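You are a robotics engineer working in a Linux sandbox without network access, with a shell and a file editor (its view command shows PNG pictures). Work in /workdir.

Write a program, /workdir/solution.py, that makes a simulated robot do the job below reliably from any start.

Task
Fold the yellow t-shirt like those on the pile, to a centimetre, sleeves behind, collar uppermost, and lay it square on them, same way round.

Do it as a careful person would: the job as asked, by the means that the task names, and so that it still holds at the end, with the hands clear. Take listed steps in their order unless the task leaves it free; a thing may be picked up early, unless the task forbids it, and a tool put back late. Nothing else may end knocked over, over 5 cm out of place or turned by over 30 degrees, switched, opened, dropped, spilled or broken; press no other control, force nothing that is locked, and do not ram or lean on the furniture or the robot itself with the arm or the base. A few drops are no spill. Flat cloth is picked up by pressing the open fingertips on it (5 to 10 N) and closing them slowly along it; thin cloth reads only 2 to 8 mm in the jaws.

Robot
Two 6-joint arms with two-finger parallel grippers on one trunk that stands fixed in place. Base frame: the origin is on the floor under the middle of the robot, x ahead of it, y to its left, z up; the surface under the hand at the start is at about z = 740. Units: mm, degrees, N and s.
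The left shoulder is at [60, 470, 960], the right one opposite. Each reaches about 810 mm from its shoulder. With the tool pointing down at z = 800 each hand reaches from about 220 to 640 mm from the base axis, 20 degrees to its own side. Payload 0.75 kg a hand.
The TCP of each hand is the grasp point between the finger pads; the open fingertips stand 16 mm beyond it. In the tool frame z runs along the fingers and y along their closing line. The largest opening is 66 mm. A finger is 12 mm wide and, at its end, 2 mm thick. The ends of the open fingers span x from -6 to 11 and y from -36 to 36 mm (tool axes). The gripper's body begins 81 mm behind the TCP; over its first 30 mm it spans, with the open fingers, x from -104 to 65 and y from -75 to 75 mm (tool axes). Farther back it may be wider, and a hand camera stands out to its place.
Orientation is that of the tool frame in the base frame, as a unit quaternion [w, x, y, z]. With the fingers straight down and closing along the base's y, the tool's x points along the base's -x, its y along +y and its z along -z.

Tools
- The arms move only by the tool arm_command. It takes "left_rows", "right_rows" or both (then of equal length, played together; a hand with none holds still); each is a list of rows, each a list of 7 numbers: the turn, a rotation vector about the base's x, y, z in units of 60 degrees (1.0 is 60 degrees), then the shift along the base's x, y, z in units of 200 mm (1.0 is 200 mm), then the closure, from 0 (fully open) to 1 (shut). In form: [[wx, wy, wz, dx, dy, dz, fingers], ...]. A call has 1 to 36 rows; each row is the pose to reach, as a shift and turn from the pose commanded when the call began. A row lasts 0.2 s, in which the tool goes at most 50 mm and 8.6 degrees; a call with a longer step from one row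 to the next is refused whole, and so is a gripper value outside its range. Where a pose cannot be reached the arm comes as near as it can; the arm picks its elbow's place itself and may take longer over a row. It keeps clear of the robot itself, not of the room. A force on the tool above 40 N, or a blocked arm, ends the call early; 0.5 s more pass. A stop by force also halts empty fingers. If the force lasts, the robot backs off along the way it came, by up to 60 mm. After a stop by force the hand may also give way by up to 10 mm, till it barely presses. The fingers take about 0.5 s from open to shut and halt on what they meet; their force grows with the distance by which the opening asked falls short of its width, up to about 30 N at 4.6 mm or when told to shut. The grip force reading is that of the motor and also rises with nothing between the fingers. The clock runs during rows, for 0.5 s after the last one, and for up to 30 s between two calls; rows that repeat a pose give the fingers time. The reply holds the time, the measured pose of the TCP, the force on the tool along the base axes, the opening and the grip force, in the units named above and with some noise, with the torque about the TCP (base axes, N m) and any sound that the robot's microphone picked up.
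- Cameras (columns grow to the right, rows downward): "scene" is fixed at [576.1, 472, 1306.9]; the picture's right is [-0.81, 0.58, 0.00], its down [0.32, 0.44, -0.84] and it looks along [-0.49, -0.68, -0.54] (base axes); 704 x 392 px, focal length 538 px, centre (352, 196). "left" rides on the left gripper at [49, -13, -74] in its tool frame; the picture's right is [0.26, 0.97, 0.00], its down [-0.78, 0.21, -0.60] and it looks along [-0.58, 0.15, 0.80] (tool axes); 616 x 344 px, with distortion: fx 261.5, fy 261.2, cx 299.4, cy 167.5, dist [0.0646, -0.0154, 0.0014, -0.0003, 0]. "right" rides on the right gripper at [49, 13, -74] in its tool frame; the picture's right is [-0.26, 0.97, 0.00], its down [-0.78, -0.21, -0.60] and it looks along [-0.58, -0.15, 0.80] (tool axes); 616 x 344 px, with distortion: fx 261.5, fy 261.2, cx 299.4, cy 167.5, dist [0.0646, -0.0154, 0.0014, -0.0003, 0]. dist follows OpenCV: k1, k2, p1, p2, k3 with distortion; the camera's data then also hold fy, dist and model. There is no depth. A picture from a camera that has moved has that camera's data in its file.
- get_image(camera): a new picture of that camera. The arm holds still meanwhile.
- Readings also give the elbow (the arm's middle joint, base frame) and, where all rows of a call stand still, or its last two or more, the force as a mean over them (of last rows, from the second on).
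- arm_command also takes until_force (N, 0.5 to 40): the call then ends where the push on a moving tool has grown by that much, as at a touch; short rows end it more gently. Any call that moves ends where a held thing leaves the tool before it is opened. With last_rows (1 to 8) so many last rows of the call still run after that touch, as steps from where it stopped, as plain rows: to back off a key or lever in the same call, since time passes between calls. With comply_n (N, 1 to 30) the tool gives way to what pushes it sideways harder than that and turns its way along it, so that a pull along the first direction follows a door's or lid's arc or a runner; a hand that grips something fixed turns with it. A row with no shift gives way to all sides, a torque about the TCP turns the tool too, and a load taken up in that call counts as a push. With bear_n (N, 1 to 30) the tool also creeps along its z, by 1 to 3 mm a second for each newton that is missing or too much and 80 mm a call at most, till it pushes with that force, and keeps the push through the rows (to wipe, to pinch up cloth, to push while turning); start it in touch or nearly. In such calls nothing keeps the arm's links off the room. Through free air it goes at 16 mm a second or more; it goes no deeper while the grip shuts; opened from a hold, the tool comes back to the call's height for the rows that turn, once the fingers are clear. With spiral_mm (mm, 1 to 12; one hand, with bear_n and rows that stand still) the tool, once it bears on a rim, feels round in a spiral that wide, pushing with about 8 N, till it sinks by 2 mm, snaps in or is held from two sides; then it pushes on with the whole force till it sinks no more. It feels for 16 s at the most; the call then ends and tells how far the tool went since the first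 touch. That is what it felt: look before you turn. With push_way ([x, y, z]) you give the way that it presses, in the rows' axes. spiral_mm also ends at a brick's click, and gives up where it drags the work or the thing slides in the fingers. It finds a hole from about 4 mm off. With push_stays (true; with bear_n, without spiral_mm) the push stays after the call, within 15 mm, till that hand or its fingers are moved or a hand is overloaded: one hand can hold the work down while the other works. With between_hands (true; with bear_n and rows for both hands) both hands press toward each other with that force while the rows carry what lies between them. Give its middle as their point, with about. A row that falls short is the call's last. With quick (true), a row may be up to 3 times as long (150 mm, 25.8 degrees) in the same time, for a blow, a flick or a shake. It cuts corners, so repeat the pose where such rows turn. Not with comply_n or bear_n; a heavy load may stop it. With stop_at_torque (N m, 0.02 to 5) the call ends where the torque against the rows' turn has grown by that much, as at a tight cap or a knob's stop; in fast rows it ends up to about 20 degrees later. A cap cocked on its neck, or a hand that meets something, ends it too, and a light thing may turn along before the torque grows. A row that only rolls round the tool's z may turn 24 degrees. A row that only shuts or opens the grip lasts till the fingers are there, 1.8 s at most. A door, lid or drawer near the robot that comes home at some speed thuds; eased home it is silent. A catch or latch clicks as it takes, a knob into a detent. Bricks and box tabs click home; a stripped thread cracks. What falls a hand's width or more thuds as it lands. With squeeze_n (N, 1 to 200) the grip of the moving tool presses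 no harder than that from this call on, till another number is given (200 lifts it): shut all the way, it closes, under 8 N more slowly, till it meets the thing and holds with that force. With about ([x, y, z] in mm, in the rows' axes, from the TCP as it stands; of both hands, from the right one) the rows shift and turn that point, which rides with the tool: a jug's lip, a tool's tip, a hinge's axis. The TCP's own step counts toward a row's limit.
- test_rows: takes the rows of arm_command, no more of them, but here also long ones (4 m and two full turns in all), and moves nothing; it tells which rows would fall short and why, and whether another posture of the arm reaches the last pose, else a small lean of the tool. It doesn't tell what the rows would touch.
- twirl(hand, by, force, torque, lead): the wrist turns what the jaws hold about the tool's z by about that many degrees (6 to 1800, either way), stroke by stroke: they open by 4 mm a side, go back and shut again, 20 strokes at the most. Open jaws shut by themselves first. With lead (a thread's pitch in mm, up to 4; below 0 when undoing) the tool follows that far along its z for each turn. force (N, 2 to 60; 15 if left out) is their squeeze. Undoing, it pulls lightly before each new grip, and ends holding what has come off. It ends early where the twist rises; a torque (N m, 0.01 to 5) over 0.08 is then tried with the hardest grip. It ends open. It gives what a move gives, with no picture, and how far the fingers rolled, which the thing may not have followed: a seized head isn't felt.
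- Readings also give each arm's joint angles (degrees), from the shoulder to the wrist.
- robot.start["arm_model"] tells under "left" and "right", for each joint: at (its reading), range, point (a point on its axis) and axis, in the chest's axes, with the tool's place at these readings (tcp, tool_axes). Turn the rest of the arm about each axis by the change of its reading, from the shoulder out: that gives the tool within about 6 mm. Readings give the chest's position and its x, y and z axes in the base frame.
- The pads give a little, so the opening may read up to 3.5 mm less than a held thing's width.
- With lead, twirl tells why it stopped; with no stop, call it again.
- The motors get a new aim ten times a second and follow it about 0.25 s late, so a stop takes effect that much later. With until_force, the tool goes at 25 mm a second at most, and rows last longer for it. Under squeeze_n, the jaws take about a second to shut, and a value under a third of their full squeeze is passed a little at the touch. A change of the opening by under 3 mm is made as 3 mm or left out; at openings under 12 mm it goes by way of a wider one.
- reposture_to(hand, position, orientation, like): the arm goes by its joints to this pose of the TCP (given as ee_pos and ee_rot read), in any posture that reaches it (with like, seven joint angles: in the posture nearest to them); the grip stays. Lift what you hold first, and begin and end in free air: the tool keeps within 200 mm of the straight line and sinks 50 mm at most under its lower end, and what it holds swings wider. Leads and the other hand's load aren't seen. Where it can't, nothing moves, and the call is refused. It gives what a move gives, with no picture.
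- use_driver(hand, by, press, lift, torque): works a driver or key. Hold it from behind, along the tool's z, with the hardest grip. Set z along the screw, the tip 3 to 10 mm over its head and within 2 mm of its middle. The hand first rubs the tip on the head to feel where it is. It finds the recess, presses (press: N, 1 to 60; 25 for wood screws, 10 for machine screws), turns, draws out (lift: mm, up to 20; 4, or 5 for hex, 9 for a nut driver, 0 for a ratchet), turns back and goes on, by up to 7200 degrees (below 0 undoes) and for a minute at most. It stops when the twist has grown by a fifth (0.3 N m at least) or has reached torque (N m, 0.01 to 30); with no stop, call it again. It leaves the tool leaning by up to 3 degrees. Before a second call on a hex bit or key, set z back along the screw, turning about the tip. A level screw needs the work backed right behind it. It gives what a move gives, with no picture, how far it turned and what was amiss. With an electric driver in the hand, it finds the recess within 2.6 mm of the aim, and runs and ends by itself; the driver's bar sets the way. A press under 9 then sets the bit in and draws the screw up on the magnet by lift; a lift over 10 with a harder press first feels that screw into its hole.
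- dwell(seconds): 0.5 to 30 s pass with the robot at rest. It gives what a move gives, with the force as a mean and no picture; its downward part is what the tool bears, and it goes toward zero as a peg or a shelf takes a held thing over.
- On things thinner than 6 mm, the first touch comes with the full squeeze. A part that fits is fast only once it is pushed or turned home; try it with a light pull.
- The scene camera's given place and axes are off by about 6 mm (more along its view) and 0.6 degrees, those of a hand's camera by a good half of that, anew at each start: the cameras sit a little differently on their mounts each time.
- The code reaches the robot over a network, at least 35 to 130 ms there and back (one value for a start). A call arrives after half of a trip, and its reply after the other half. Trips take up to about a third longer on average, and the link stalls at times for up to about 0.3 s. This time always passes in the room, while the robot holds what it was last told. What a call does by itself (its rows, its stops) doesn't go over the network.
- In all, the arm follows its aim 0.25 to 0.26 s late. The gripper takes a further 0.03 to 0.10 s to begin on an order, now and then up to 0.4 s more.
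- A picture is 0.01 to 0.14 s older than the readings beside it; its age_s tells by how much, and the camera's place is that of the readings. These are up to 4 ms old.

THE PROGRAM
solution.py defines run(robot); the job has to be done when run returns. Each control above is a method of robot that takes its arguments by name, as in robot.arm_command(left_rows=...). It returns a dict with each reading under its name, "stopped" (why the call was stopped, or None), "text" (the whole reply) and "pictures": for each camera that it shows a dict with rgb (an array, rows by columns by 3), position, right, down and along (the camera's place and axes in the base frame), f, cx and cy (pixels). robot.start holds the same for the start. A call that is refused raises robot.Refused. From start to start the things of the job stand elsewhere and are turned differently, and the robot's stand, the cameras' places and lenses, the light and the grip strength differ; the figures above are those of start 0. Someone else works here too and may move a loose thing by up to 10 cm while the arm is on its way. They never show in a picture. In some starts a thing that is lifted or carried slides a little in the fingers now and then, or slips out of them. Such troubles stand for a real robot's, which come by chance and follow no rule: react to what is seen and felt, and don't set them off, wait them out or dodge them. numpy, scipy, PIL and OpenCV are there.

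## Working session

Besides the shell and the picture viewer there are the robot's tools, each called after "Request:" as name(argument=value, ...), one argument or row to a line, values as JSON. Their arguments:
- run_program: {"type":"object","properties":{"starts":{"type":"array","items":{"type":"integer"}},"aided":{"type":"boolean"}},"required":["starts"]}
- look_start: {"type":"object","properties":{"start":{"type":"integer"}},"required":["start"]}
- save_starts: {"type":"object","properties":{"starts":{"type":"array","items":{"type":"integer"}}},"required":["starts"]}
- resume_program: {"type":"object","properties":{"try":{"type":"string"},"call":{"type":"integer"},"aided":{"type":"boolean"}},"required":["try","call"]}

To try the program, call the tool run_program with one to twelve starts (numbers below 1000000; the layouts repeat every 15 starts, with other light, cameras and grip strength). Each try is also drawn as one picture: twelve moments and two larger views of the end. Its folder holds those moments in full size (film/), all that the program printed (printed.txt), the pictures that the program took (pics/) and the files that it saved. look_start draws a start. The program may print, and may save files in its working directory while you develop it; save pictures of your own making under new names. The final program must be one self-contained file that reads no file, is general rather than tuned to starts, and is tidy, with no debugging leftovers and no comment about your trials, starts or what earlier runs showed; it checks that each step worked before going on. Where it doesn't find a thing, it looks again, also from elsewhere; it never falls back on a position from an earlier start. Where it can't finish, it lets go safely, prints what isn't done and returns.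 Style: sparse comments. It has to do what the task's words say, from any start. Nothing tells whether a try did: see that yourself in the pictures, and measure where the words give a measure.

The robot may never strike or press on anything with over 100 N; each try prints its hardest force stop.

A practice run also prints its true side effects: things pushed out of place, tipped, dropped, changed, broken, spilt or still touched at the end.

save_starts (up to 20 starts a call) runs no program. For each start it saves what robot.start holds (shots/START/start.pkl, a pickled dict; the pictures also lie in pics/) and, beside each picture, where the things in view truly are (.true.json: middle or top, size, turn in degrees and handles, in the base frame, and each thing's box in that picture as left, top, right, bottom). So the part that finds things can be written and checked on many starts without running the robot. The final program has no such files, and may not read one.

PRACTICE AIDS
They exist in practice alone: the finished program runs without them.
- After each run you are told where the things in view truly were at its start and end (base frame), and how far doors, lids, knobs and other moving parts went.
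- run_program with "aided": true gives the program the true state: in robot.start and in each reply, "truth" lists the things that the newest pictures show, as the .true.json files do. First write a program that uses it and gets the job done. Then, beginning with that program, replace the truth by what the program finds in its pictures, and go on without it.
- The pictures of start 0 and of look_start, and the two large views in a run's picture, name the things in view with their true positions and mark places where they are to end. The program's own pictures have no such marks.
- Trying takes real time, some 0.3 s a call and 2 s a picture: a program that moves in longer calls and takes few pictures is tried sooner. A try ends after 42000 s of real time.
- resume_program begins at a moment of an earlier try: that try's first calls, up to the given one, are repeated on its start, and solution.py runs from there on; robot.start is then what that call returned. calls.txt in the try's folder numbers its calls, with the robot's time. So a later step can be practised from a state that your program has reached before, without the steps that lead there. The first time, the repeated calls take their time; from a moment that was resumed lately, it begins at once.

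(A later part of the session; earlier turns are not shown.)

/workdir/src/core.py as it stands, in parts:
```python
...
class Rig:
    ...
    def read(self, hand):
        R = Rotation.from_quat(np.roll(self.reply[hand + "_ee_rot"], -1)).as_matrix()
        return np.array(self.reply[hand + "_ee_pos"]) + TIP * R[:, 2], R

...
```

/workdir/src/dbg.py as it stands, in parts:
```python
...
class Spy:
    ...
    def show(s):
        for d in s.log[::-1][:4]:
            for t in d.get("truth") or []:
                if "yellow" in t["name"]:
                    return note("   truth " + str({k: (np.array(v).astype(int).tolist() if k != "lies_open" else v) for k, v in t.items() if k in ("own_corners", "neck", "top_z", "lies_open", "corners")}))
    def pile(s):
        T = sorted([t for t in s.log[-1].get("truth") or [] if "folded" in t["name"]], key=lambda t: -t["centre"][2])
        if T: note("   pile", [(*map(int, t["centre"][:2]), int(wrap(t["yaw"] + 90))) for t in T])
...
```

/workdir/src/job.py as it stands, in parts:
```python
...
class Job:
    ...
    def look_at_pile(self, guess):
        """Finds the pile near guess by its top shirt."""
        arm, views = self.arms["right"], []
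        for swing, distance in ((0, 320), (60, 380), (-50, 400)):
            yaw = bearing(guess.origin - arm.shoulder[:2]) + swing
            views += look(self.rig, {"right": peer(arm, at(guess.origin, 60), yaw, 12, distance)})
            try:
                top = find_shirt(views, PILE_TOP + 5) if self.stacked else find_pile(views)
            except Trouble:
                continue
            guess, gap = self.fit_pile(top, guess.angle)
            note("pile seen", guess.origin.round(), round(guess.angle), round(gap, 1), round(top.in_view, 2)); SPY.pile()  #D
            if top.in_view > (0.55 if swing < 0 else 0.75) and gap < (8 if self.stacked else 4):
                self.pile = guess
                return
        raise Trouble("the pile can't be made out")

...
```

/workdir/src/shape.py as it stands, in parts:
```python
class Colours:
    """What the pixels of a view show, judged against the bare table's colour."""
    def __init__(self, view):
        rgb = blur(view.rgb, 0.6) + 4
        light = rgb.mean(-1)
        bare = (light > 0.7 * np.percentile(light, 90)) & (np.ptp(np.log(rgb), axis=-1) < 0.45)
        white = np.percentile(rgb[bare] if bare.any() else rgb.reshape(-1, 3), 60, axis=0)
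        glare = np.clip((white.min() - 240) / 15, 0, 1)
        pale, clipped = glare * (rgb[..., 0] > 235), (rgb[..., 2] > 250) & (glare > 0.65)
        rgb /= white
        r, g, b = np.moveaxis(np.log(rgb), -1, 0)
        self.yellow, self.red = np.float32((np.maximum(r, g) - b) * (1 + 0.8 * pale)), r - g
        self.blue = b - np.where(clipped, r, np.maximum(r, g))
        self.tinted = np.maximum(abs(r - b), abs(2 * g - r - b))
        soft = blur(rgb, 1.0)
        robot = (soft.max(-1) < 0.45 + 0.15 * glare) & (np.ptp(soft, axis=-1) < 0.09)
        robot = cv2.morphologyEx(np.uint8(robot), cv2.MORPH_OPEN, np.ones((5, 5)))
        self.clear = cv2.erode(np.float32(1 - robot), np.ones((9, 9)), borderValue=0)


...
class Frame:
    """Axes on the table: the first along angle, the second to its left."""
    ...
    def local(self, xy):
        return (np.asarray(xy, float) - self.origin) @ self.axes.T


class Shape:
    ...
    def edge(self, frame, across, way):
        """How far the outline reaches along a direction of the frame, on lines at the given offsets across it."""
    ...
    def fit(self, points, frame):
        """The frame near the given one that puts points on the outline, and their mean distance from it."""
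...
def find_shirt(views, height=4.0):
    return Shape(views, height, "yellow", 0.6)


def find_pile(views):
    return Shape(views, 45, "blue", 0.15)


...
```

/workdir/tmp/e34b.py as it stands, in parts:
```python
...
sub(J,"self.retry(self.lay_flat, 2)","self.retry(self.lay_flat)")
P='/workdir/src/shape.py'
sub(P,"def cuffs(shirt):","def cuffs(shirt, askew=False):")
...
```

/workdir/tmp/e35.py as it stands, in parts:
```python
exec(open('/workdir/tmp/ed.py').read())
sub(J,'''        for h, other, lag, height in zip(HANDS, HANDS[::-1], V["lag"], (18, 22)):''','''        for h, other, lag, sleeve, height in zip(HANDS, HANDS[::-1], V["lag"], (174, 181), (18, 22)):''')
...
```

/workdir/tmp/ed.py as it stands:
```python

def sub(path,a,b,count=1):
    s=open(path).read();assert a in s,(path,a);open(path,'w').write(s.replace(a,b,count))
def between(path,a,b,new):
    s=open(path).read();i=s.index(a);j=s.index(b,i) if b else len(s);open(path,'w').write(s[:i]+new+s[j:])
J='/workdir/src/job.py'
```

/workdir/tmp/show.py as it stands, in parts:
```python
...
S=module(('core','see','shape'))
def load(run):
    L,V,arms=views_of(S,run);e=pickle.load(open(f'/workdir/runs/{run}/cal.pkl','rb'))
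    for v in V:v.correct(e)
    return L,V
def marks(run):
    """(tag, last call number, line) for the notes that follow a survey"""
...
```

```bash
cd /workdir; cat src/prim.py src/push.py; cat tmp/bump.py; cat tmp/show.py; cat tmp/reg3.py; cat tmp/sp.py; cat tmp/w.sh
```

```text
def upright(arm, tip, across, lean=0.0, room=12.0):
    """A reachable tool pose whose fingertips are level and close along the heading across."""
    out = bearing(tip - arm.shoulder)
    yaw = out + wrap(2 * (across + 90 - out)) / 2
    for deg in sorted(np.arange(-24, 48, 2.0), key=lambda deg: max(deg - lean, 3 * (lean - deg))):
        if arm.room(tip, tool(yaw, deg)) >= room:
            return tool(yaw, deg)
    return arm.reachable(tip, tool(yaw, 30 * np.cos(np.radians(yaw - out))), room)


def travel(rig, goals):
    """Goes through free air, rolling each wrist the way round that its limits allow. An idle hand keeps aside."""
    def roll(arm, tip, R):
        return wrap(bearing(R[:, 1]) - 90 - bearing(tip - arm.shoulder))

    paths = {}
    for h in HANDS:
        tip, R, *closure = goals.get(h, (at((330, SIDE[h] * 380), 300), tool(-SIDE[h] * 20)))
        arm, (tip0, R0) = rig.arms[h], rig.goal[h]
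        middle = (tip + tip0) / 2
        middle[2] = max(tip[2], tip0[2])
        Q = turn(turn_between(R0, R) / 2) @ R0
        if abs(roll(arm, tip, R) - roll(arm, tip0, R0)) > 130:
            Q = tool(bearing(middle - arm.shoulder) + (roll(arm, tip, R) + roll(arm, tip0, R0)) / 2)
        paths[h] = [(middle, Q, *closure), (tip, R)]
    rig.follow(paths)
    rig.resync()


class Grip:
    """A pinch of cloth. The inner finger stands at spot while the outer one sweeps inward to it, or both meet there."""

    def __init__(self, arm, spot, inward, gap=38.0, lean=0.0, dip=1.0, centred=False):
        self.arm, self.spot, self.angle, self.gap = arm, np.array(spot, float), inward, gap
        self.sweep = heading(inward) * (0 if centred else 0.5)
        self.R = turn(-dip * np.append(heading(inward + 90), 0)) @ upright(arm, at(spot, 0), inward, lean)

    def tip(self, opening, height):
        """Where the hand is when its lower fingertip is at that height."""
        lowest = abs(self.R[2, 1]) * opening / 2 + 6 * abs(self.R[2, 0])
        return at(self.spot - self.sweep * opening, height + lowest)


def pinch(rig, grips, rows=3):
    """Presses the open fingertips on the cloth, closes them along it and lifts it a little."""
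    travel(rig, {h: (g.tip(g.gap, 130), g.R, 1 - g.gap / JAW) for h, g in grips.items()})
    rig.follow({h: [(g.tip(g.gap, 45),)] for h, g in grips.items()}, 30)
    rig.take_up_error(grips)
    for h in grips:
        sag = rig.goal[h][0][2] - rig.tip(h)[2]
        rig.trim[h][2] = np.clip(sag - np.clip(sag / 2, -4, 4), -25, 25)
    rig.follow({h: [(g.tip(g.gap, z),) for z in (18, 4, -5, -5)] for h, g in grips.items()})
    paths = {}
    for h, g in grips.items():
        low = -5 + np.clip((rig.force(h)[2] - 9) / 2.5, -3, 8)
        paths[h] = [(g.tip(opening, low), turn([0, 0, 0.6 * (-1) ** i]) @ g.R, 1 - opening / JAW)
                    for i, opening in enumerate(np.linspace(g.gap, 0, rows + 1)[1:])]
        paths[h] += [(g.tip(0, z), g.R) for z in (low + 1, low + 3, low + 11, 28)]
    try:
        rig.follow(paths)
    except Trouble as why:
        print(f"pinch: {why}; closing with less pressure")
        rig.follow({h: [(rig.tip(h) + up * UP, None, 1) for up in (5, 6, 7, 25)] for h in grips})
    rig.forget_error()
    for h in grips:
        if not rig.holds(h):
            raise Trouble(f"the {h} hand caught no cloth")


def arc(start, R0, end, R, rise, land, count=8):
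    """Waypoints of half an ellipse over the table."""
    spin = turn_between(R0, R)
    return [(at(start + (end - start) * (1 - np.cos(a)) / 2, 28 + (land - 28) * a / np.pi + rise * np.sin(a)),
             turn(a / np.pi * spin) @ R0) for a in np.linspace(0, np.pi, count + 2)[1:-1]]


def let_go(rig, ends, height, brush):
    """Opens the jaws at their ends (place, heading, tool pose) and strokes the pinched cloth down along the heading."""
    steps = ((0, 0, 1), (6, 0, 0.8), (13, 0, 0.6), (13 + 10 * brush, 1, 0.6), (13 + 24 * brush, 6, 0.6),
             (13 + 28 * brush, 45, 0.6), (13 + 28 * brush, 90, 0.6))
    rig.take_up_error(ends)
    rig.follow({h: [(at(end + ahead * heading(way), height + up), R, closure) for ahead, up, closure in steps]
                for h, (end, way, R) in ends.items()})
    rig.forget_error()


def peer(arm, target, yaw, tilt=10.0, distance=350.0):
    """The open hand's pose that shows target between its fingers, from at least tilt off the vertical."""
    poses = []
    for deg in np.arange(tilt, tilt + 21, 4):
        R = tool(yaw, deg - 29) @ turn([0, 0, 15 * arm.side])
        poses.append((target - distance * unit(R @ [-49, 13 * arm.side, 90]), R, 0))
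    return max(poses, key=lambda pose: min(arm.room(*pose[:2]), 8))


def look(rig, poses):
    travel(rig, poses)
    return [rig.view(h) for h in poses]


def survey(rig, F, middle=190.0, end=100.0, height=4.0):
    """The shirt as seen from both sides and from above its near end."""
    arms = rig.arms
    views = look(rig, {h: peer(arms[h], at(F((middle, SIDE[h] * 40)), 0), F.angle - 90 * SIDE[h], 24, 370)
                       for h in HANDS})
    near, far = HANDS if F((end, 0))[1] > -40 else HANDS[::-1]
    views += look(rig, {near: peer(arms[near], at(F((end, 0)), 0), F.angle, 8, 340),
                        far: peer(arms[far], at(F((end + 30, SIDE[far] * 170)), 0), F.angle - 60 * SIDE[far], 28, 380)})
    return find_shirt(rig.realign(views, height), height)


HALF = np.array([99.5, 90.0])
GYRATION = 63.0
PUSH_LEAN = 21.0
STAND_OFF = 28.0


def spin(deg):
    return np.exp(1j * np.radians(deg))


def pairs(z):
    return np.stack([np.real(z), np.imag(z)], -1)


@functools.cache
def strokes():
    """Straight strokes of a fingertip against the pile, in the pile's axes, with the shift and turn they give."""
    side, offset, slant, length = np.array(list(itertools.product(
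        range(0, 360, 90), range(-60, 61, 15), range(-30, 31, 10), (15, 25, 38, 55, 75, 100, 125))), float).T
    half = np.where(side % 180, HALF[1], HALF[0])
    touch, stroke = spin(side) * (1j * offset - half), spin(side + slant) * length
    shift, angle, stays = 0j, 0.0, True
    for _ in range(10):
        step = stroke / 10 / spin(side + angle)
        ahead = step.real / (1 + (offset / GYRATION) ** 2)
        twist = -offset * ahead / GYRATION ** 2
        offset = offset + step.imag + twist * half
        shift, angle = shift + ahead * spin(side + angle), angle + np.degrees(twist)
        stays &= (abs(offset) < 62) & (abs(angle) < 35)
    return [a[stays] for a in (touch, stroke, side + angle / 2, shift, angle)]


def push_tilt(arm, tip, facing):
    """The tilt along the pushed side that brings tip into reach; nan where none will do."""
    wrist = (tip - complex(*arm.shoulder[:2])) / spin(facing) - arm.length * np.sin(np.radians(PUSH_LEAN))
    lack = np.maximum(abs(wrist.imag) - np.sqrt(np.maximum(575 ** 2 - wrist.real ** 2, 0)), 0) / arm.length
    possible = (lack < 0.5) & (abs(wrist.real) < 575) & (abs(wrist) > 200) & (abs(np.angle(wrist, deg=True)) < 150)
    return np.where(possible, np.degrees(np.arcsin(np.minimum(lack, 1))) * np.sign(wrist.imag), np.nan)


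def plan_push(arms, pile, miss, clearance):
    """The first of a few strokes that bring miss(place, angle) down: hand, start, end, facing,
    and the pile's place and angle after it."""
    touch, stroke, facing, shift, angle = strokes()
    rim = np.array([a * HALF[0] + 1j * b * HALF[1] for a in (-1, -0.5, 0, 0.5, 1) for b in (-1, -0.5, 0, 0.5, 1)
                    if 1 in (abs(a), abs(b))])
    place, turned, cost, first = np.array([complex(*pile.origin)]), np.array([pile.angle]), np.zeros(1), None
    least, nearest = min(8, clearance(pairs(place + rim * spin(turned))).min() - 2), min(318, pile.origin[0] - 4)
    best = (miss(place, turned)[0] * 12, None)
    for _ in range(4):
        place, turned, cost = place[:, None], turned[:, None], cost[:, None]
        start, way, face = place + touch * spin(turned), stroke * spin(turned), turned + facing
        back = start - STAND_OFF * spin(face)
        tilts = np.array([np.maximum(*(abs(push_tilt(arms[h], p, face)) for p in (back, start + way))) for h in HANDS])
        tilts = np.where(np.isnan(tilts), 1e4, tilts)
        cost = cost + 60 + 0.2 * abs(stroke) + 0.6 * abs(angle) + tilts.min(0)
        cost[(clearance(pairs(back)) < 20) | (clearance(pairs(start + way)) < 20) | (back.real < 275)] = 1e4
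        before = place, turned
        place, turned = place + shift * spin(turned), turned + angle
        cost[place.real < nearest] = 1e4
        score = cost + 1.5 * miss(place, turned)
        i, j = np.unravel_index(np.argsort(score, None)[:6000], score.shape)
        free = cost[i, j] < 1e4
        for u in (0.5, 1):
            middle = (before[0][i, 0] + u * shift[j] * spin(before[1][i, 0]))[:, None]
            free &= clearance(pairs(middle + rim * spin(before[1][i, 0] + u * angle[j])[:, None])).min(1) > least
        i, j = i[free], j[free]
        if not len(i):
            break
        if first is None:
            first = np.array([(HANDS[tilts[:, 0, k].argmin()], start[0, k], start[0, k] + way[0, k], face[0, k],
                               place[0, k], turned[0, k]) for k in j], object)
        else:
            first = first[i]
        place, turned, cost = place[i, j], turned[i, j], cost[i, j]
        total = cost + 12 * miss(place, turned)
        if total.min() < best[0]:
            best = total.min(), first[total.argmin()]
        cells = np.round([place.real / 16, place.imag / 16, turned / 6])
        keep = np.sort(np.unique(cells, axis=1, return_index=True)[1])[:120]
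        place, turned, cost, first = place[keep], turned[keep], cost[keep], first[keep]
    return best[1]


def push(rig, hand, start, end, facing):
    """Strokes the lowest shirt of the pile with the shut fingers."""
    arm, normal = rig.arms[hand], heading(facing)
    tilt = max((float(push_tilt(arm, p, facing)) for p in (start - STAND_OFF * spin(facing), end)), key=abs)
    R = turn(np.append(normal, 0) * tilt) @ tool(facing, PUSH_LEAN)
    start, end, height = pairs(start), pairs(end) + 2 * normal, V["pz"] + 0.1 * abs(tilt)
    back = start - STAND_OFF * normal
    travel(rig, {hand: (at(back - 12 * normal, 140), R, 1)})
    rig.take_up_error([hand])
    rig.follow({hand: [(at(back, 26),)]})
    rig.take_up_error([hand])
    rig.trim[hand][2] = np.clip(26 + TABLE - rig.tip(hand)[2], -30, 30)
    rig.follow({hand: [(at(xy, height),) for xy in (back, back, start - 4 * normal, end, end)]}, 16)
    rig.follow({hand: [(at(end - 24 * normal, 16),), (at(end - 36 * normal, 140),)]})
    rig.forget_error()
exec(open('/workdir/tmp/show.py').read().split("if __name__")[0])
ims=[]
for run in sys.argv[1:]:
    L,V=load(run);t,n,l=[m for m in marks(run) if m[0]=='STACK'][-1]
    for v in [v for v in V if n-3<=v.n<=n+2 and v.camera!='scene']:
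        im=v.rgb.copy();c=cv2.findContours(np.uint8(v.colours.clear<.5),cv2.RETR_LIST,cv2.CHAIN_APPROX_NONE)[0];cv2.drawContours(im,c,-1,(255,0,255),1)
        c=cv2.findContours(np.uint8(v.colours.yellow>.6),cv2.RETR_LIST,cv2.CHAIN_APPROX_NONE)[0];cv2.drawContours(im,c,-1,(0,255,0),1)
        ims.append(im[:280,140:480])
sheet(ims,4,'/workdir/tmp/a.png')
import sys,re,os;sys.path.insert(0,'/workdir/dev')
from off import *
S=module(('core','see','shape'))
def load(run):
    L,V,arms=views_of(S,run);e=pickle.load(open(f'/workdir/runs/{run}/cal.pkl','rb'))
    for v in V:v.correct(e)
    return L,V
def marks(run):
    """(tag, last call number, line) for the notes that follow a survey"""
    out=[];n=0
    for l in open(f'/workdir/runs/{run}/notes.txt'):
        m=re.match(r'\[(\d+)\] t=',l)
        if m:n=int(m.group(1))
        elif re.match(r'hem |widths|packet|STACK|flat|cuffs',l):
            t=l.split()[0]
            if out and out[-1][1]==n:
                if t in('STACK','flat'):out[-1]=(t,n,l)
            else:out.append((t,n,l))
    return out
if __name__=='__main__':
    # show.py cols res tags run...   tags: comma list, with [i] selection e.g. hem,flat,widths-1,packet0,STACK
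    ims=[];cols=int(sys.argv[1]);res=float(sys.argv[2])
    for run in sys.argv[4:]:
        L,V=load(run);M=marks(run)
        for spec in sys.argv[3].split(','):
            tag,i=re.match(r'([A-Za-z]+)(-?\d*)',spec).groups();sel=[m for m in M if m[0]==tag]
            if i:sel=sel[int(i):][:1] or [None]
            for m in sel:
                if m is None:ims.append(np.zeros((9,9,3),np.uint8));continue
                t,n,l=m;W=[v for v in V if n-3<=v.n<=n+2 and v.camera!='scene'];h=8
                g={'widths':((230,-235),(670,235)) if os.environ.get('WIDE') else ((230,-135),(670,165)),'packet':((400,-140),(680,160))}.get(t,((220,-250),(700,250)));g=((220,-240),(440,250)) if os.environ.get('TOP') else g;g=g2=S.Grid(*g,res);tr=W[-1].truth
                if t=='packet':h=22
                if t=='STACK':
                    v=[float(x) for x in re.findall(r'-?\d+\.?\d*',l)];F=S.Frame(v[4:6],v[6]);h=80
                    g=S.Grid((-140,-150),(140,150),res);g2=S.Grid((-140,-150),(140,150),res);g2.xy=F(g.xy);tr=None
                im,px=annotate(mosaic(S,W,g2,h),g,tr,f'{run[9:]} {n}')
                if t=='STACK':cv2.rectangle(im,px([99.5,90]),px([-99.5,-90]),(255,0,0))
                ims.append(im)
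    sheet(ims,cols,'/workdir/tmp/a.png')
import glob,re,sys,numpy as np
num=lambda l:[float(x) for x in re.findall(r'-?\d+\.?\d*',re.sub(r'float64','',l))]
R=[];names=[]
for d in sorted(sum((glob.glob(f'runs/{r}_*') for r in sys.argv[1:]),[])):
    N=open(d+'/notes.txt').read().split('\n')
    St=[l for l in N if l.startswith('STACK')]
    if not St or d.endswith('130'):continue
    W=[np.array(num(l)).reshape(2,6) for l in N if l.startswith('widths')];P=[l for l in N if l.startswith('packet')][0]
    w=W[-1].sum(0);w0=W[1].sum(0);s=num(St[0]);p=re.search(r'L (\d+) W (\d+)',P).groups();B=num([l for l in N if l.startswith('BOX')][0])
    c=np.array(num([l for l in N if l.startswith('TRUE')][0])[1:9]).reshape(4,2)
    R.append([*w,len(W)-2,float(p[1]),s[3],B[3]-B[2],np.ptp(c[:,1]),s[2],s[4],w0[1:4].mean()]);names.append(d[14:])
R=np.array(R);np.set_printoptions(suppress=True,linewidth=150)
F=dict(top=R[:,0]-153,up=R[:,1:3].mean(1)-153,mid=R[:,3]-155,hem=R[:,4:6].mean(1)-155,over=np.maximum(R[:,4:6].mean(1)-R[:,1:3].mean(1),0),tuck=R[:,6],x=(R[:,12]-420)/100)
for lab,k in(('P',7),('S',8),('box',9),('corn',10),('L',11)):
    print(lab,'mean %.0f sd %.1f'%(R[:,k].mean(),R[:,k].std()))
    for f in('up','up hem','up mid hem','top up mid hem','up mid over','up mid hem x'):
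        X=np.c_[np.ones(len(R)),np.array([F[n] for n in f.split()]).T];b=np.linalg.lstsq(X,R[:,k],rcond=None)[0]
        print('   ',f,b.round(2),'sd %.1f'%np.sqrt(((X@b-R[:,k])**2).sum()/(len(R)-len(b))))
for t in(0,1,2):print(t,(R[:,6]==t).sum(),R[R[:,6]==t][:,:9].mean(0).round(),R[R[:,6]==t][:,:9].std(0).round())
exec(open('/workdir/tmp/show.py').read().split("if __name__")[0])
import glob
num=lambda l:[float(x) for x in re.findall(r'-?\d+\.?\d*',re.sub(r'float64','',l))]
for d in sorted(sum((glob.glob(f'runs/{r}_*') for r in sys.argv[1:]),[])):
    N=open(d+'/notes.txt').read().split('\n')
    k=[i for i,l in enumerate(N) if l.startswith('high')]
    if not k or not any(l.startswith('STACK') for l in N):continue
    i=k[-1];P=[l for l in N[:i] if l.startswith('packet')][-1];Q=[l for l in N[i:] if l.startswith('packet')][0]
    w=lambda l:(np.array(num(l)[-10:-5])+num(l)[-5:]).astype(int)
    L=pickle.load(open(d+'/log.pkl','rb'));e=pickle.load(open(d+'/cal.pkl','rb'));arms={h:S.Arm(h,L[0]) for h in S.HANDS}
    for h in arms:arms[h].offsets=e[S.View.ERRORS[h]][:6]
    def tip(x,h):
        R=S.Rotation.from_quat(np.roll(x[h+'_ee_rot'],-1)).as_matrix();t=np.array(x[h+'_ee_pos'])+16*R[:,2];return t+arms[h].error(t,R)[1]
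    n=int(re.match(r'\[(\d+)',N[i+1]).group(1));C=[x for x in L[n:n+9] if x['tag']=='arm_command']
    sep=[int(np.linalg.norm(tip(x,'left')-tip(x,'right'))) for x in C[2:7]];o=[round(C[3][h+'_opening'],1) for h in S.HANDS]
    T=[l for l in N if l.startswith('TRUE')];tw=''
    if T:c=np.array(num(T[0])[1:9]).reshape(4,2);c=c[c[:,0].argsort()];tw=int(np.ptp(c[:2,1])),int(np.ptp(c[2:,1]))
    t0=[shirt(x.get('truth')) for x in L[n-3:n] if shirt(x.get('truth'))];t0w=''
    if t0:c=np.array(t0[-1]['corners'])[:,:2];c=c[c[:,0].argsort()];t0w=int(np.linalg.norm(c[0]-c[1])),int(np.linalg.norm(c[2]-c[3]))
    print(d[5:8],d[14:],w(P),w(Q),'sep',sep,'o',o,'true',t0w,tw,'ang',round(num([l for l in N if l.startswith('STACK')][0])[6]))
cd /workdir; for d in runs/$1_*; do echo ${d#*start} $(head -1 $d/notes.txt | tr -d "'{}:,") $(grep -E '^(sleeve|widths|packet|STACK)' $d/notes.txt | sed -E 's/\.[0-9]*//g; s/  +/ /g; s/\[ /[/g; s/ \]/]/g; s/^widths \[([^]]*)\] \[([^]]*)\]/(\1|\2)/; s/sleeve/s/; s/^packet .* L ([0-9]+) W ([0-9]+).*/P\1x\2/; s/^STACK \[[^]]*\] ([0-9]+) ([0-9]+).*/S\1x\2/' | uniq | tr '\n' ' '); done | sed -E 's/\(([0-9 ]+)\|[0-9 ]+\) s/(\1) s/; s/ P[0-9x]+ S/ S/'
```

```bash
cd /workdir; python tmp/bump.py 035_start175 035_start179 035_start180; cat dev/off.py | head -60
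```

```text
# offline helpers
import sys,pickle,types,time,os
import numpy as np
def module(parts=('core','see')):
    m=types.ModuleType('S');src=''.join(open(f'/workdir/src/{p}.py').read() for p in parts)
    exec(compile(src,'S','exec'),m.__dict__);return m
def views_of(S,run):
    L=pickle.load(open(f'/workdir/runs/{run}/log.pkl','rb'));V=[]
    arms={h:S.Arm(h,L[0]) for h in S.HANDS}
    for n,d in enumerate(L):
        if 'left_ee_pos' in d:last=d
        for k,p in d['pictures'].items():
            if p['rgb'].ndim<3:p=dict(p,rgb=cv2.imdecode(p['rgb'],1))
            if k=='scene':v=S.View(k,p)
            else:
                R=S.Rotation.from_quat(np.roll(last[k+'_ee_rot'],-1)).as_matrix()
                v=S.View(k,p,arms[k],(np.array(last[k+'_ee_pos'])+16*R[:,2],R))
            v.n=n;v.truth=d.get('truth');v.last=last;V.append(v)
    return L,V,arms
def shirt(truth):
    for t in truth or []:
        if 'yellow' in t['name']:return t
import cv2
def mosaic(S,views,grid,height=3):
    P=grid.points(height);acc=0;W=0
    for v in views:
        rgb=v.rgb.astype(np.float32);b=cv2.GaussianBlur(rgb,(0,0),1)
        ref=np.percentile(b.mean(-1),85)
        dark=(b.max(-1)<0.5*ref)&(b.max(-1)-b.min(-1)<0.12*ref)
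        ok=cv2.erode(np.float32(~dark),np.ones((7,7)),borderValue=0)
        ok=cv2.GaussianBlur(ok,(0,0),2)*ok
        d=np.linalg.norm(P-v.eye,axis=-1)
        w=v.warp(ok,P)*v.steepness(P)**8*(v.focal[0]/d)**4
        acc=acc+v.warp(rgb*190/ref,P)*w[...,None];W=W+w
    return np.clip(acc/(W[...,None]+1e-12),0,255).astype(np.uint8)
def annotate(img,grid,truth=None,text='',zoom=1,ticks=100):
    im=cv2.resize(np.ascontiguousarray(img[::-1,::-1]),None,fx=zoom,fy=zoom,interpolation=cv2.INTER_CUBIC)
    px=lambda p:tuple(int(round(a)) for a in ((np.array(grid.shape)-0.5-grid.cells(p[:2]))*zoom)[::-1])
    for x in range(-1000,1000,ticks):
        cv2.putText(im,str(x),(0,px([x,0])[1]+4),0,0.33,(255,255,255));cv2.putText(im,str(x),(px([0,x])[0]-10,im.shape[0]-3),0,0.33,(255,255,255))
        for y in range(-1000,1000,ticks):cv2.drawMarker(im,px([x,y]),(0,0,0),cv2.MARKER_CROSS,5)
    t=shirt(truth)
    if t and 'own_corners' in t:
        for p in t['own_corners']:cv2.circle(im,px(p),3,(255,0,0),1)
        if 'neck' in t:cv2.circle(im,px(t['neck']),3,(0,0,255),1)
    cv2.putText(im,text,(30,14),0,0.5,(255,0,0))
    return im,px
def sheet(ims,cols,out):
    H=max(i.shape[0] for i in ims);W=max(i.shape[1] for i in ims);rows=(len(ims)+cols-1)//cols
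    M=np.zeros((rows*H,cols*W,3),np.uint8)
    for j,i in enumerate(ims):M[j//cols*H:j//cols*H+i.shape[0],j%cols*W:j%cols*W+i.shape[1]]=i
    cv2.imwrite(out,M[...,::-1])
```

View /workdir/tmp/a.png

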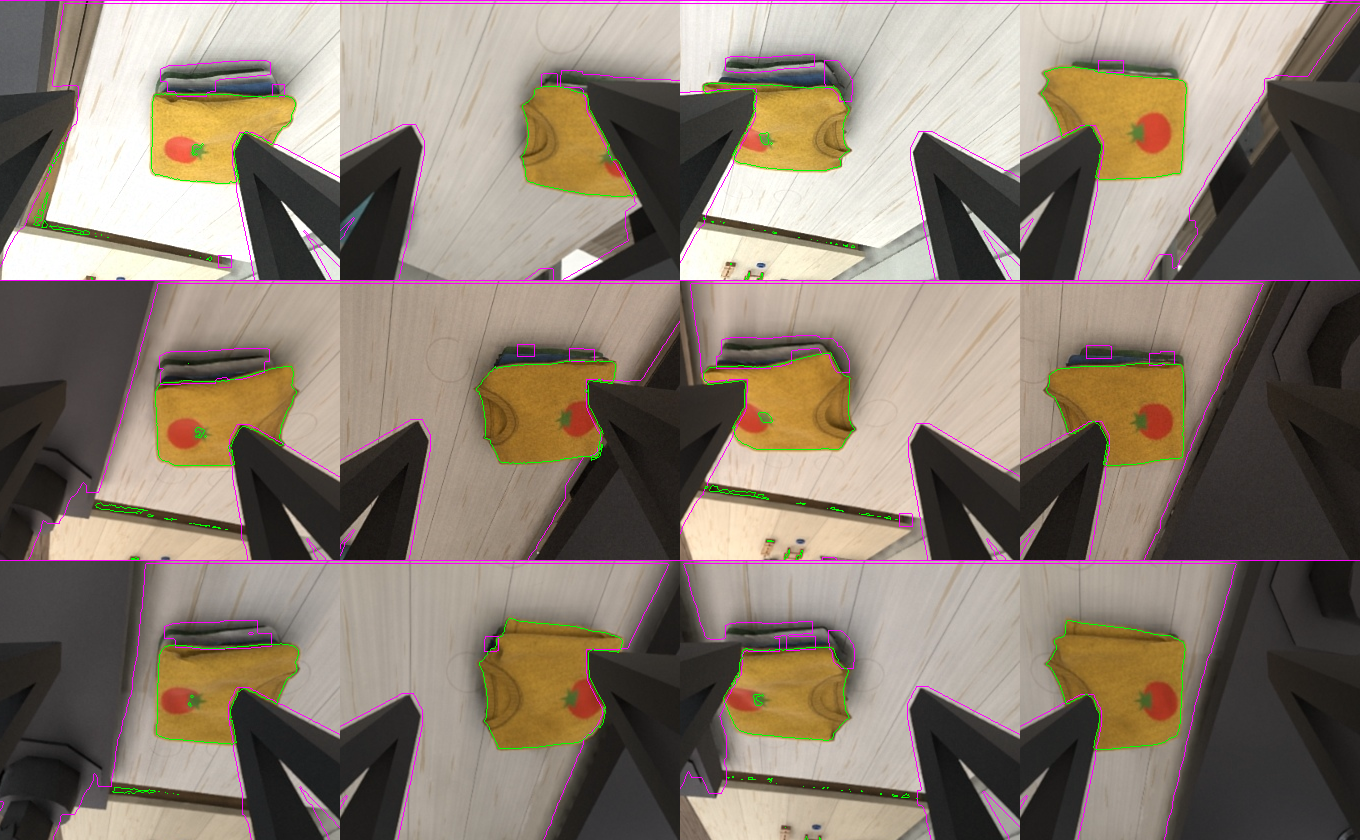

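```bash
cd /workdir; python - <<'E'
import pickle
L=pickle.load(open('runs/035_start175/log.pkl','rb'))
for d in L[::-1]:
    if d.get('truth'):
        for t in d['truth']: print(t)
        break
E
ls runs/035_start175; tail -5 runs/035_start175/printed.txt; python tmp/reg3.py 033 034 035 | grep -E 'mean|up mid over'
```

```text
{'name': 'small yellow t-shirt', 'centre': [495.0, -381.0, 815.0], 'corners': [[605.0, -454.0, 813.0], [581.0, -286.0, 816.0], [399.0, -304.0, 808.0], [410.0, -462.0, 809.0]], 'top_z': 838.0, 'own_corners': [[547.0, -357.0, 814.0], [557.0, -411.0, 807.0], [480.0, -421.0, 810.0], [545.0, -405.0, 825.0]], 'lies_open': 0.3, 'neck': [600.0, -374.0, 803.0]}
{'name': 'folded small t-shirt', 'centre': [505.0, -377.0, 791.0], 'size': [180.0, 199.0, 20.0], 'yaw': -84.0, 'tilt': 0, 'foot_top_z': [781.0, 801.0]}
{'name': 'folded small t-shirt', 'centre': [506.0, -372.0, 770.0], 'size': [180.0, 199.0, 20.0], 'yaw': -83.0, 'tilt': 0, 'foot_top_z': [758.0, 783.0]}
{'name': 'folded small t-shirt', 'centre': [502.0, -371.0, 750.0], 'size': [180.0, 199.0, 20.0], 'yaw': -84.0, 'tilt': 0, 'foot_top_z': [737.0, 762.0]}
cal.pkl
calls.txt
film
film.png
log.pkl
notes.txt
pics
printed.txt
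solution.py
The shirt on the pile measures 199 by 174 mm; it is 2 mm off the pile's middle and turned by 0 degrees.
P mean 171 sd 9.3
    up mid over [164.31   1.02   0.1    1.09] sd 4.7
S mean 179 sd 12.4
    up mid over [170.6    1.36   0.03   1.33] sd 8.1
box mean 194 sd 12.6
    up mid over [187.37   0.85   0.38   0.88] sd 9.7
corn mean 181 sd 11.2
    up mid over [175.24   1.18  -0.09   0.83] sd 9.4
L mean 197 sd 4.7
    up mid over [194.06   0.61  -0.21   0.31] sd 4.3
```

```bash
cd /workdir; python - <<'E'
exec(open('/workdir/tmp/ed.py').read())
sub('/workdir/src/shape.py','''        robot = (soft.max(-1) < 0.45 + 0.15 * glare) & (np.ptp(soft, axis=-1) < 0.09)
        robot = cv2.morphologyEx(np.uint8(robot), cv2.MORPH_OPEN, np.ones((5, 5)))
        self.clear = cv2.erode(np.float32(1 - robot), np.ones((9, 9)), borderValue=0)
''','''        dark = np.uint8((soft.max(-1) < 0.45 + 0.15 * glare) & (np.ptp(soft, axis=-1) < 0.09))
        # The robot is dark and reaches in from the picture's border, unlike the shaded sides of the pile.
        fine, bulk = (cv2.morphologyEx(dark, cv2.MORPH_OPEN, np.ones((size, size))) for size in (5, 13))
        bulk &= ~ndimage.binary_fill_holes(bulk == 0)
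        robot = fine & cv2.dilate(bulk, np.ones((35, 35)))
        self.clear = cv2.erode(np.float32(1 - robot), np.ones((9, 9)), borderValue=0)
''')
E
python tmp/bump.py 035_start175 035_start179 035_start180
```

```text
(no output)
```

View /workdir/tmp/a.png

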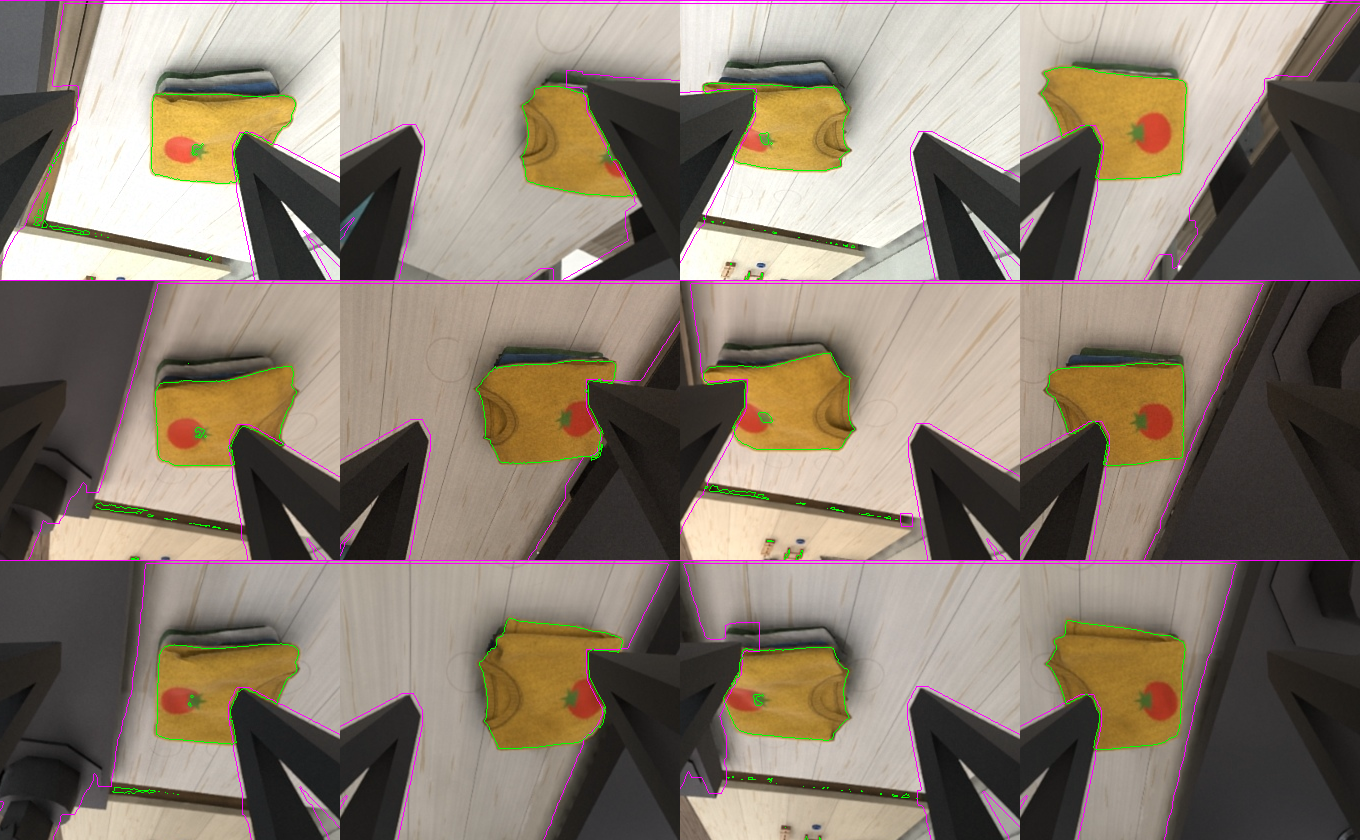

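```bash
cd /workdir; cat > tmp/remeas.py <<'E'
exec(open('/workdir/tmp/show.py').read().split("if __name__")[0])
import glob,json
num=lambda l:[float(x) for x in re.findall(r'-?\d+\.?\d*',re.sub(r'float64','',l))]
out={}
for d in sorted(sum((glob.glob(f'runs/{r}_*') for r in sys.argv[1:]),[])):
    run=d[5:];M=[m for m in marks(run) if m[0]=='STACK']
    if not M:continue
    L,V=load(run);t,n,l=M[-1];v=num(l);F=S.Frame(v[4:6],v[6])
    W=[x for x in V if n-3<=x.n<=n+2 and x.camera!='scene']
    sh=S.find_shirt(W,66)
    G=sh.fit(S.FOLDED,S.Frame(sh.middle,F.angle))[0]
    left,right=(sh.edge(G,[-55,-30,0,30,55],(0,s)) for s in (1,-1))
    near,far=(sh.edge(G,[-48,-24,0,24,48],(s,0)) for s in (-1,1))
    near,far=(np.mean([e[:2].max(),e[3:].max()]) for e in (near,far))
    r=G.local(sh.rim);box=np.ptp(r,axis=0)
    N=open(d+'/notes.txt').read().split('\n');T=[x for x in N if x.startswith('TRUE')]
    c=np.array(num(T[0])[1:9]).reshape(4,2);c=c[c[:,0].argsort()]
    print(run,'old',v[2:4],'new',round(near+far),round(left.mean()+right.mean()),(left+right).astype(int),'box',box.round(),'true',np.ptp(c,axis=0),int(np.ptp(c[:2,1])),int(np.ptp(c[2:,1])))
    out[run]=dict(L=near+far,W=left.mean()+right.mean(),box=box.tolist(),rows=(left+right).tolist())
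try:old=json.load(open('tmp/remeas.json'))
except:old={}
json.dump({**old,**out},open('tmp/remeas.json','w'))
E
python tmp/remeas.py 033 034 035
```

```text
033_start130 old [100.0, 66.0] new 186 165 [172 167 162 162 160] box [195. 172.] true [184. 171.] 170 168
033_start151 old [202.0, 184.0] new 202 182 [181 178 184 186 181] box [207. 191.] true [195. 179.] 170 174
033_start152 old [211.0, 192.0] new 210 185 [183 182 190 188 182] box [215. 200.] true [210. 197.] 183 181
033_start153 old [193.0, 172.0] new 192 169 [169 167 164 176 167] box [202. 180.] true [193. 171.] 171 153
033_start154 old [199.0, 188.0] new 195 181 [175 174 178 185 192] box [202. 191.] true [191. 181.] 171 181
033_start155 old [185.0, 165.0] new 186 165 [169 167 163 161 162] box [191. 171.] true [190. 170.] 170 143
033_start157 old [196.0, 175.0] new 195 175 [173 172 173 177 177] box [200. 181.] true [191. 167.] 167 158
033_start158 old [198.0, 160.0] new 196 159 [149 151 157 166 172] box [201. 174.] true [194. 168.] 149 168
033_start159 old [188.0, 189.0] new 188 185 [181 181 181 190 192] box [198. 195.] true [191. 192.] 161 192
033_start160 old [194.0, 158.0] new 193 154 [146 150 154 157 161] box [198. 163.] true [191. 164.] 145 163
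033_start161 old [195.0, 189.0] new 196 190 [181 182 190 199 196] box [204. 201.] true [193. 186.] 171 167
034_start162 old [199.0, 171.0] new 198 171 [161 161 169 177 186] box [207. 186.] true [190. 183.] 161 180
034_start163 old [196.0, 178.0] new 195 176 [172 172 172 178 186] box [201. 196.] true [184. 197.] 170 197
034_start164 old [198.0, 197.0] new 198 187 [184 182 186 192 190] box [209. 198.] true [187. 184.] 169 184
034_start165 old [192.0, 194.0] new 190 186 [180 180 181 190 195] box [201. 196.] true [184. 195.] 172 195
034_start166 old [193.0, 173.0] new 192 173 [159 166 178 180 180] box [196. 181.] true [195. 176.] 155 176
034_start167 old [199.0, 196.0] new 198 195 [187 191 195 198 201] box [202. 203.] true [186. 190.] 177 190
034_start168 old [200.0, 191.0] new 200 188 [172 180 189 203 193] box [207. 206.] true [198. 199.] 165 192
034_start169 old [196.0, 194.0] new 194 185 [177 179 179 190 197] box [202. 199.] true [189. 194.] 173 194
034_start170 old [203.0, 206.0] new 204 191 [184 187 192 199 192] box [211. 205.] true [192. 193.] 183 189
034_start171 old [199.0, 182.0] new 199 182 [168 171 183 195 190] box [205. 195.] true [189. 192.] 171 192
034_start172 old [194.0, 179.0] new 194 179 [169 170 179 186 189] box [201. 193.] true [192. 172.] 156 172
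034_start173 old [196.0, 180.0] new 196 173 [173 168 171 176 177] box [197. 179.] true [194. 191.] 171 178
035_start174 old [196.0, 176.0] new 196 175 [168 174 176 176 182] box [200. 182.] true [193. 171.] 158 171
035_start175 old [199.0, 174.0] new 200 169 [164 166 169 170 176] box [206. 177.] true [194. 171.] 157 170
035_start176 old [193.0, 174.0] new 193 171 [173 168 169 170 174] box [201. 176.] true [186. 174.] 169 174
035_start177 old [191.0, 158.0] new 190 157 [166 161 152 152 154] box [195. 167.] true [188. 179.] 168 164
035_start178 old [198.0, 168.0] new 195 167 [165 163 162 167 177] box [203. 178.] true [195. 182.] 160 182
035_start179 old [196.0, 176.0] new 195 168 [165 164 163 172 177] box [204. 178.] true [185. 183.] 159 179
035_start180 old [193.0, 198.0] new 191 188 [180 181 187 193 199] box [197. 198.] true [175. 209.] 166 209
035_start181 old [192.0, 170.0] new 191 166 [171 167 163 164 167] box [199. 174.] true [178. 174.] 171 167
035_start182 old [203.0, 183.0] new 203 177 [173 175 173 182 180] box [214. 198.] true [200. 177.] 171 174
035_start183 old [196.0, 157.0] new 194 157 [155 154 152 159 163] box [203. 168.] true [197. 171.] 153 171
035_start184 old [198.0, 171.0] new 197 171 [165 171 173 180 163] box [210. 186.] true [193. 169.] 157 163
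035_start185 old [202.0, 177.0] new 200 174 [175 175 177 173 171] box [204. 179.] true [188. 169.] 169 168
```

```bash
cd /workdir; cat > tmp/pilecmp.py <<'E'
exec(open('/workdir/tmp/show.py').read().split("if __name__")[0])
import glob,types
O=types.ModuleType('O');exec(''.join(open(f'/workdir/old/src035/{p}.py').read() for p in ('core','see','shape')),O.__dict__)
num=lambda l:[float(x) for x in re.findall(r'-?\d+\.?\d*',re.sub(r'float64','',l))]
E={'old':[],'new':[]}
for d in sorted(sum((glob.glob(f'runs/{r}_*') for r in sys.argv[1:]),[])):
    run=d[5:];L,V=load(run);n=0;seen=[]
    for l in open(d+'/notes.txt'):
        m=re.match(r'\[(\d+)\] t=',l)
        if m:n=int(m.group(1))
        if l.startswith('STACK'):break
        if l.startswith('pile seen'):seen.append((n,num(l)))
    for n,g in seen[::2]:
        v=[x for x in V if n<x.n<=n+2 and x.camera=='right']
        if not v:continue
        v=v[0];T=sorted([t for t in v.truth or [] if 'folded' in t['name']],key=lambda t:-t['centre'][2])
        if not T:continue
        for k,M in(('old',O),('new',S)):
            v.__dict__['colours']=M.Colours(v)
            try:top=M.find_pile([v])
            except Exception as e:print(run,k,e);E[k].append([np.nan]*5);continue
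            F,gap=top.fit(M.FOLDED,M.Frame(top.middle,g[2]))
            P=M.Frame(T[0]['centre'][:2],T[0]['yaw']+90)
            E[k].append([*P.local(F.origin),(F.angle-P.angle+90)%180-90,gap,top.in_view])
for k in E:
    e=np.array(E[k]);print(k,len(e),np.nanmean(e,0).round(2),np.nanstd(e,0).round(2),np.nanmax(abs(e),0).round(1))
E
python tmp/pilecmp.py 034 035
```

```text
old 68 [-0.74 -2.02 -0.16  1.26  1.  ] [4.88 3.37 0.6  0.18 0.02] [15.7 11.9  1.7  1.9  1. ]
new 68 [-0.74 -2.02 -0.16  1.26  1.  ] [4.88 3.37 0.6  0.18 0.02] [15.7 11.9  1.7  1.9  1. ]
```

```bash
cd /workdir; cat > tmp/reg4.py <<'E'
import glob,re,sys,json,numpy as np
num=lambda l:[float(x) for x in re.findall(r'-?\d+\.?\d*',re.sub(r'float64','',l))]
M=json.load(open('tmp/remeas.json'))
R=[];names=[]
np.set_printoptions(suppress=True,linewidth=170)
for d in sorted(sum((glob.glob(f'runs/{r}_*') for r in sys.argv[1:]),[])):
    N=open(d+'/notes.txt').read().split('\n')
    if d[5:] not in M:continue
    m=M[d[5:]]
    W=[np.array(num(l)).reshape(2,6) for l in N if l.startswith('widths')];P=[l for l in N if l.startswith('packet')][0]
    if len(W)<2:continue
    w=W[-1].sum(0);w0=W[1].sum(0);p=re.search(r'L (\d+) W (\d+)',P).groups();pr=np.array(num(P)[-10:-5])+num(P)[-5:]
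    c=np.array(num([l for l in N if l.startswith('TRUE')][0])[1:9]).reshape(4,2)
    R.append([*w,len(W)-2,float(p[1]),m['W'],m['box'][1],np.ptp(c[:,1]),m['L']]);names.append(d[14:])
    print(d[5:8],d[14:],'slv',w0.astype(int),'tuck',len(W)-2,w.astype(int),'P',pr.astype(int),'S',np.array(m['rows']).astype(int),round(m['W']),round(m['box'][1]))
R=np.array(R)
F=dict(top=R[:,0]-153,up=R[:,1:3].mean(1)-153,mid=R[:,3]-155,hem=R[:,4:6].mean(1)-155,over=np.maximum(R[:,4:6].mean(1)-R[:,1:3].mean(1),0),tuck=R[:,6],P=R[:,7]-171)
for lab,k in(('P',7),('S',8),('box',9),('corn',10),('L',11)):
    print(lab,'mean %.0f sd %.1f'%(R[:,k].mean(),R[:,k].std()))
    for f in('up','up hem','up mid hem','top up mid hem','up over','up mid over','P'):
        X=np.c_[np.ones(len(R)),np.array([F[n] for n in f.split()]).T];b=np.linalg.lstsq(X,R[:,k],rcond=None)[0]
        if lab in('P','S','box'):print('   ',f,b.round(2),'sd %.1f'%np.sqrt(((X@b-R[:,k])**2).sum()/(len(R)-len(b))))
E
python tmp/reg4.py 033 034 035
```

```text
033 130 slv [145 140 113 148 175 196] tuck 1 [146 147 145 147 152 145] P [161 162 159 157 159] S [172 167 162 162 160] 165 172
033 151 slv [150 153 159 167 188 229] tuck 1 [152 160 164 168 170 170] P [181 181 186 182 175] S [181 178 184 186 181] 182 191
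033 152 slv [169 167 163 167 167 173] tuck 0 [169 167 163 167 167 173] P [185 189 189 193 175] S [183 182 190 188 182] 185 200
033 153 slv [148 151 158 168 178 188] tuck 1 [150 156 156 158 150 158] P [178 172 172 171 158] S [169 167 164 176 167] 169 180
033 154 slv [165 162 155 155 160 159] tuck 0 [165 162 155 155 160 159] P [174 174 175 174 174] S [175 174 178 185 192] 181 191
033 155 slv [141 147 157 167 181 187] tuck 1 [142 147 153 159 155 154] P [166 161 160 156 158] S [169 167 163 161 162] 165 171
033 157 slv [147 152 156 161 180 223] tuck 1 [148 154 158 164 168 170] P [171 172 175 178 167] S [173 172 173 177 177] 175 181
033 158 slv [154 149 145 147 183 189] tuck 1 [156 152 150 150 147 144] P [158 156 156 158 156] S [149 151 157 166 172] 159 174
033 159 slv [141 148 156 169 182 191] tuck 1 [139 150 154 158 156 153] P [175 175 173 181 176] S [181 181 181 190 192] 185 195
033 160 slv [154 150 142 140 176 182] tuck 1 [154 149 142 143 139 132] P [152 152 156 158 152] S [146 150 154 157 161] 154 163
033 161 slv [145 139 155 167 179 189] tuck 1 [145 143 155 161 161 159] P [183 179 181 187 175] S [181 182 190 199 196] 190 201
034 162 slv [158 159 158 155 185 202] tuck 1 [159 160 157 155 151 147] P [167 169 172 174 170] S [161 161 169 177 186] 171 186
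034 163 slv [154 158 158 159 160 160] tuck 0 [154 158 158 159 160 160] P [173 174 175 174 169] S [172 172 172 178 186] 176 196
034 164 slv [151 159 160 161 187 237] tuck 2 [153 163 162 163 157 143] P [181 177 177 179 174] S [184 182 186 192 190] 187 198
034 165 slv [171 164 160 162 175 211] tuck 1 [171 164 161 163 163 159] P [176 175 177 173 171] S [180 180 181 190 195] 186 196
034 166 slv [165 163 154 156 197 196] tuck 1 [166 163 155 152 154 146] P [164 169 166 173 169] S [159 166 178 180 180] 173 181
034 167 slv [165 161 163 165 173 175] tuck 0 [165 161 163 165 173 175] P [177 183 189 189 187] S [187 191 195 198 201] 195 203
034 168 slv [167 161 159 161 187 234] tuck 2 [172 166 164 164 157 146] P [170 176 177 182 174] S [172 180 189 203 193] 188 206
034 169 slv [163 161 159 163 165 167] tuck 0 [163 161 159 163 165 167] P [181 183 183 185 180] S [177 179 179 190 197] 185 199
034 170 slv [159 159 161 163 171 175] tuck 0 [159 159 161 163 171 175] P [180 184 184 188 176] S [184 187 192 199 192] 191 205
034 171 slv [161 165 157 160 171 215] tuck 1 [166 168 160 158 160 158] P [178 176 179 179 174] S [168 171 183 195 190] 182 195
034 172 slv [161 157 154 153 163 169] tuck 1 [160 160 156 154 145 135] P [167 167 171 173 163] S [169 170 179 186 189] 179 193
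034 173 slv [154 157 155 163 201 241] tuck 2 [156 160 159 155 138 128] P [172 171 177 180 168] S [173 168 171 176 177] 173 179
035 174 slv [142 152 154 158 159 162] tuck 0 [142 152 154 158 159 162] P [169 171 178 178 174] S [168 174 176 176 182] 175 182
035 175 slv [153 145 154 155 162 165] tuck 1 [153 149 147 139 133 129] P [166 164 162 168 160] S [164 166 169 170 176] 169 177
035 176 slv [153 157 153 161 174 212] tuck 2 [155 160 155 159 151 143] P [172 169 172 165 164] S [173 168 169 170 174] 171 176
035 177 slv [139 149 149 152 166 176] tuck 1 [144 150 152 149 140 134] P [163 160 156 148 143] S [166 161 152 152 154] 157 167
035 178 slv [155 155 152 156 192 207] tuck 1 [156 157 155 156 156 149] P [168 168 170 170 175] S [165 163 162 167 177] 167 178
035 179 slv [158 152 154 157 192 206] tuck 1 [160 154 156 156 150 146] P [165 163 161 161 156] S [165 164 163 172 177] 168 178
035 180 slv [149 149 148 158 164 169] tuck 0 [149 149 148 158 164 169] P [178 181 189 191 194] S [180 181 187 193 199] 188 198
035 181 slv [149 149 143 147 169 180] tuck 1 [152 148 148 138 135 128] P [160 157 159 163 158] S [171 167 163 164 167] 166 174
035 182 slv [159 154 151 163 181 213] tuck 1 [159 155 155 165 163 157] P [167 167 177 173 163] S [173 175 173 182 180] 177 198
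035 183 slv [149 149 147 153 171 191] tuck 1 [150 152 146 144 142 134] P [154 155 156 155 151] S [155 154 152 159 163] 157 168
035 184 slv [143 147 150 151 170 204] tuck 1 [142 146 152 151 155 154] P [163 165 161 163 151] S [165 171 173 180 163] 171 186
035 185 slv [150 153 155 160 176 183] tuck 1 [153 155 151 152 153 148] P [172 172 170 168 160] S [175 175 177 173 171] 174 179
P mean 171 sd 9.3
    up [167.95   1.08] sd 7.3
    up hem [169.9    0.62   0.46] sd 5.5
    up mid hem [169.79   0.51   0.18   0.39] sd 5.5
    top up mid hem [169.75  -0.04   0.59   0.15   0.4 ] sd 5.6
    up over [163.99   1.11   1.16] sd 4.6
    up mid over [164.35   1.02   0.1    1.08] sd 4.6
    P [171.   1.] sd 0.0
S mean 175 sd 10.4
    up [172.11   1.15] sd 8.4
    up hem [174.1    0.68   0.47] sd 6.7
    up mid hem [173.98   0.56   0.2    0.39] sd 6.8
    top up mid hem [174.04   0.06   0.47   0.24   0.38] sd 6.9
    up over [168.05   1.18   1.18] sd 6.0
    up mid over [168.45   1.08   0.11   1.1 ] sd 6.1
    P [175.35   1.03] sd 3.9
box mean 186 sd 12.0
    up [182.36   1.36] sd 9.5
    up hem [184.56   0.84   0.52] sd 7.8
    up mid hem [184.4    0.69   0.26   0.42] sd 7.9
    top up mid hem [184.69   0.31   0.16   0.51   0.36] sd 7.9
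    up over [178.25   1.39   1.2 ] sd 7.6
    up mid over [179.34   1.11   0.29   0.97] sd 7.6
    P [186.19   1.11] sd 6.2
corn mean 181 sd 11.2
L mean 195 sd 4.9
```

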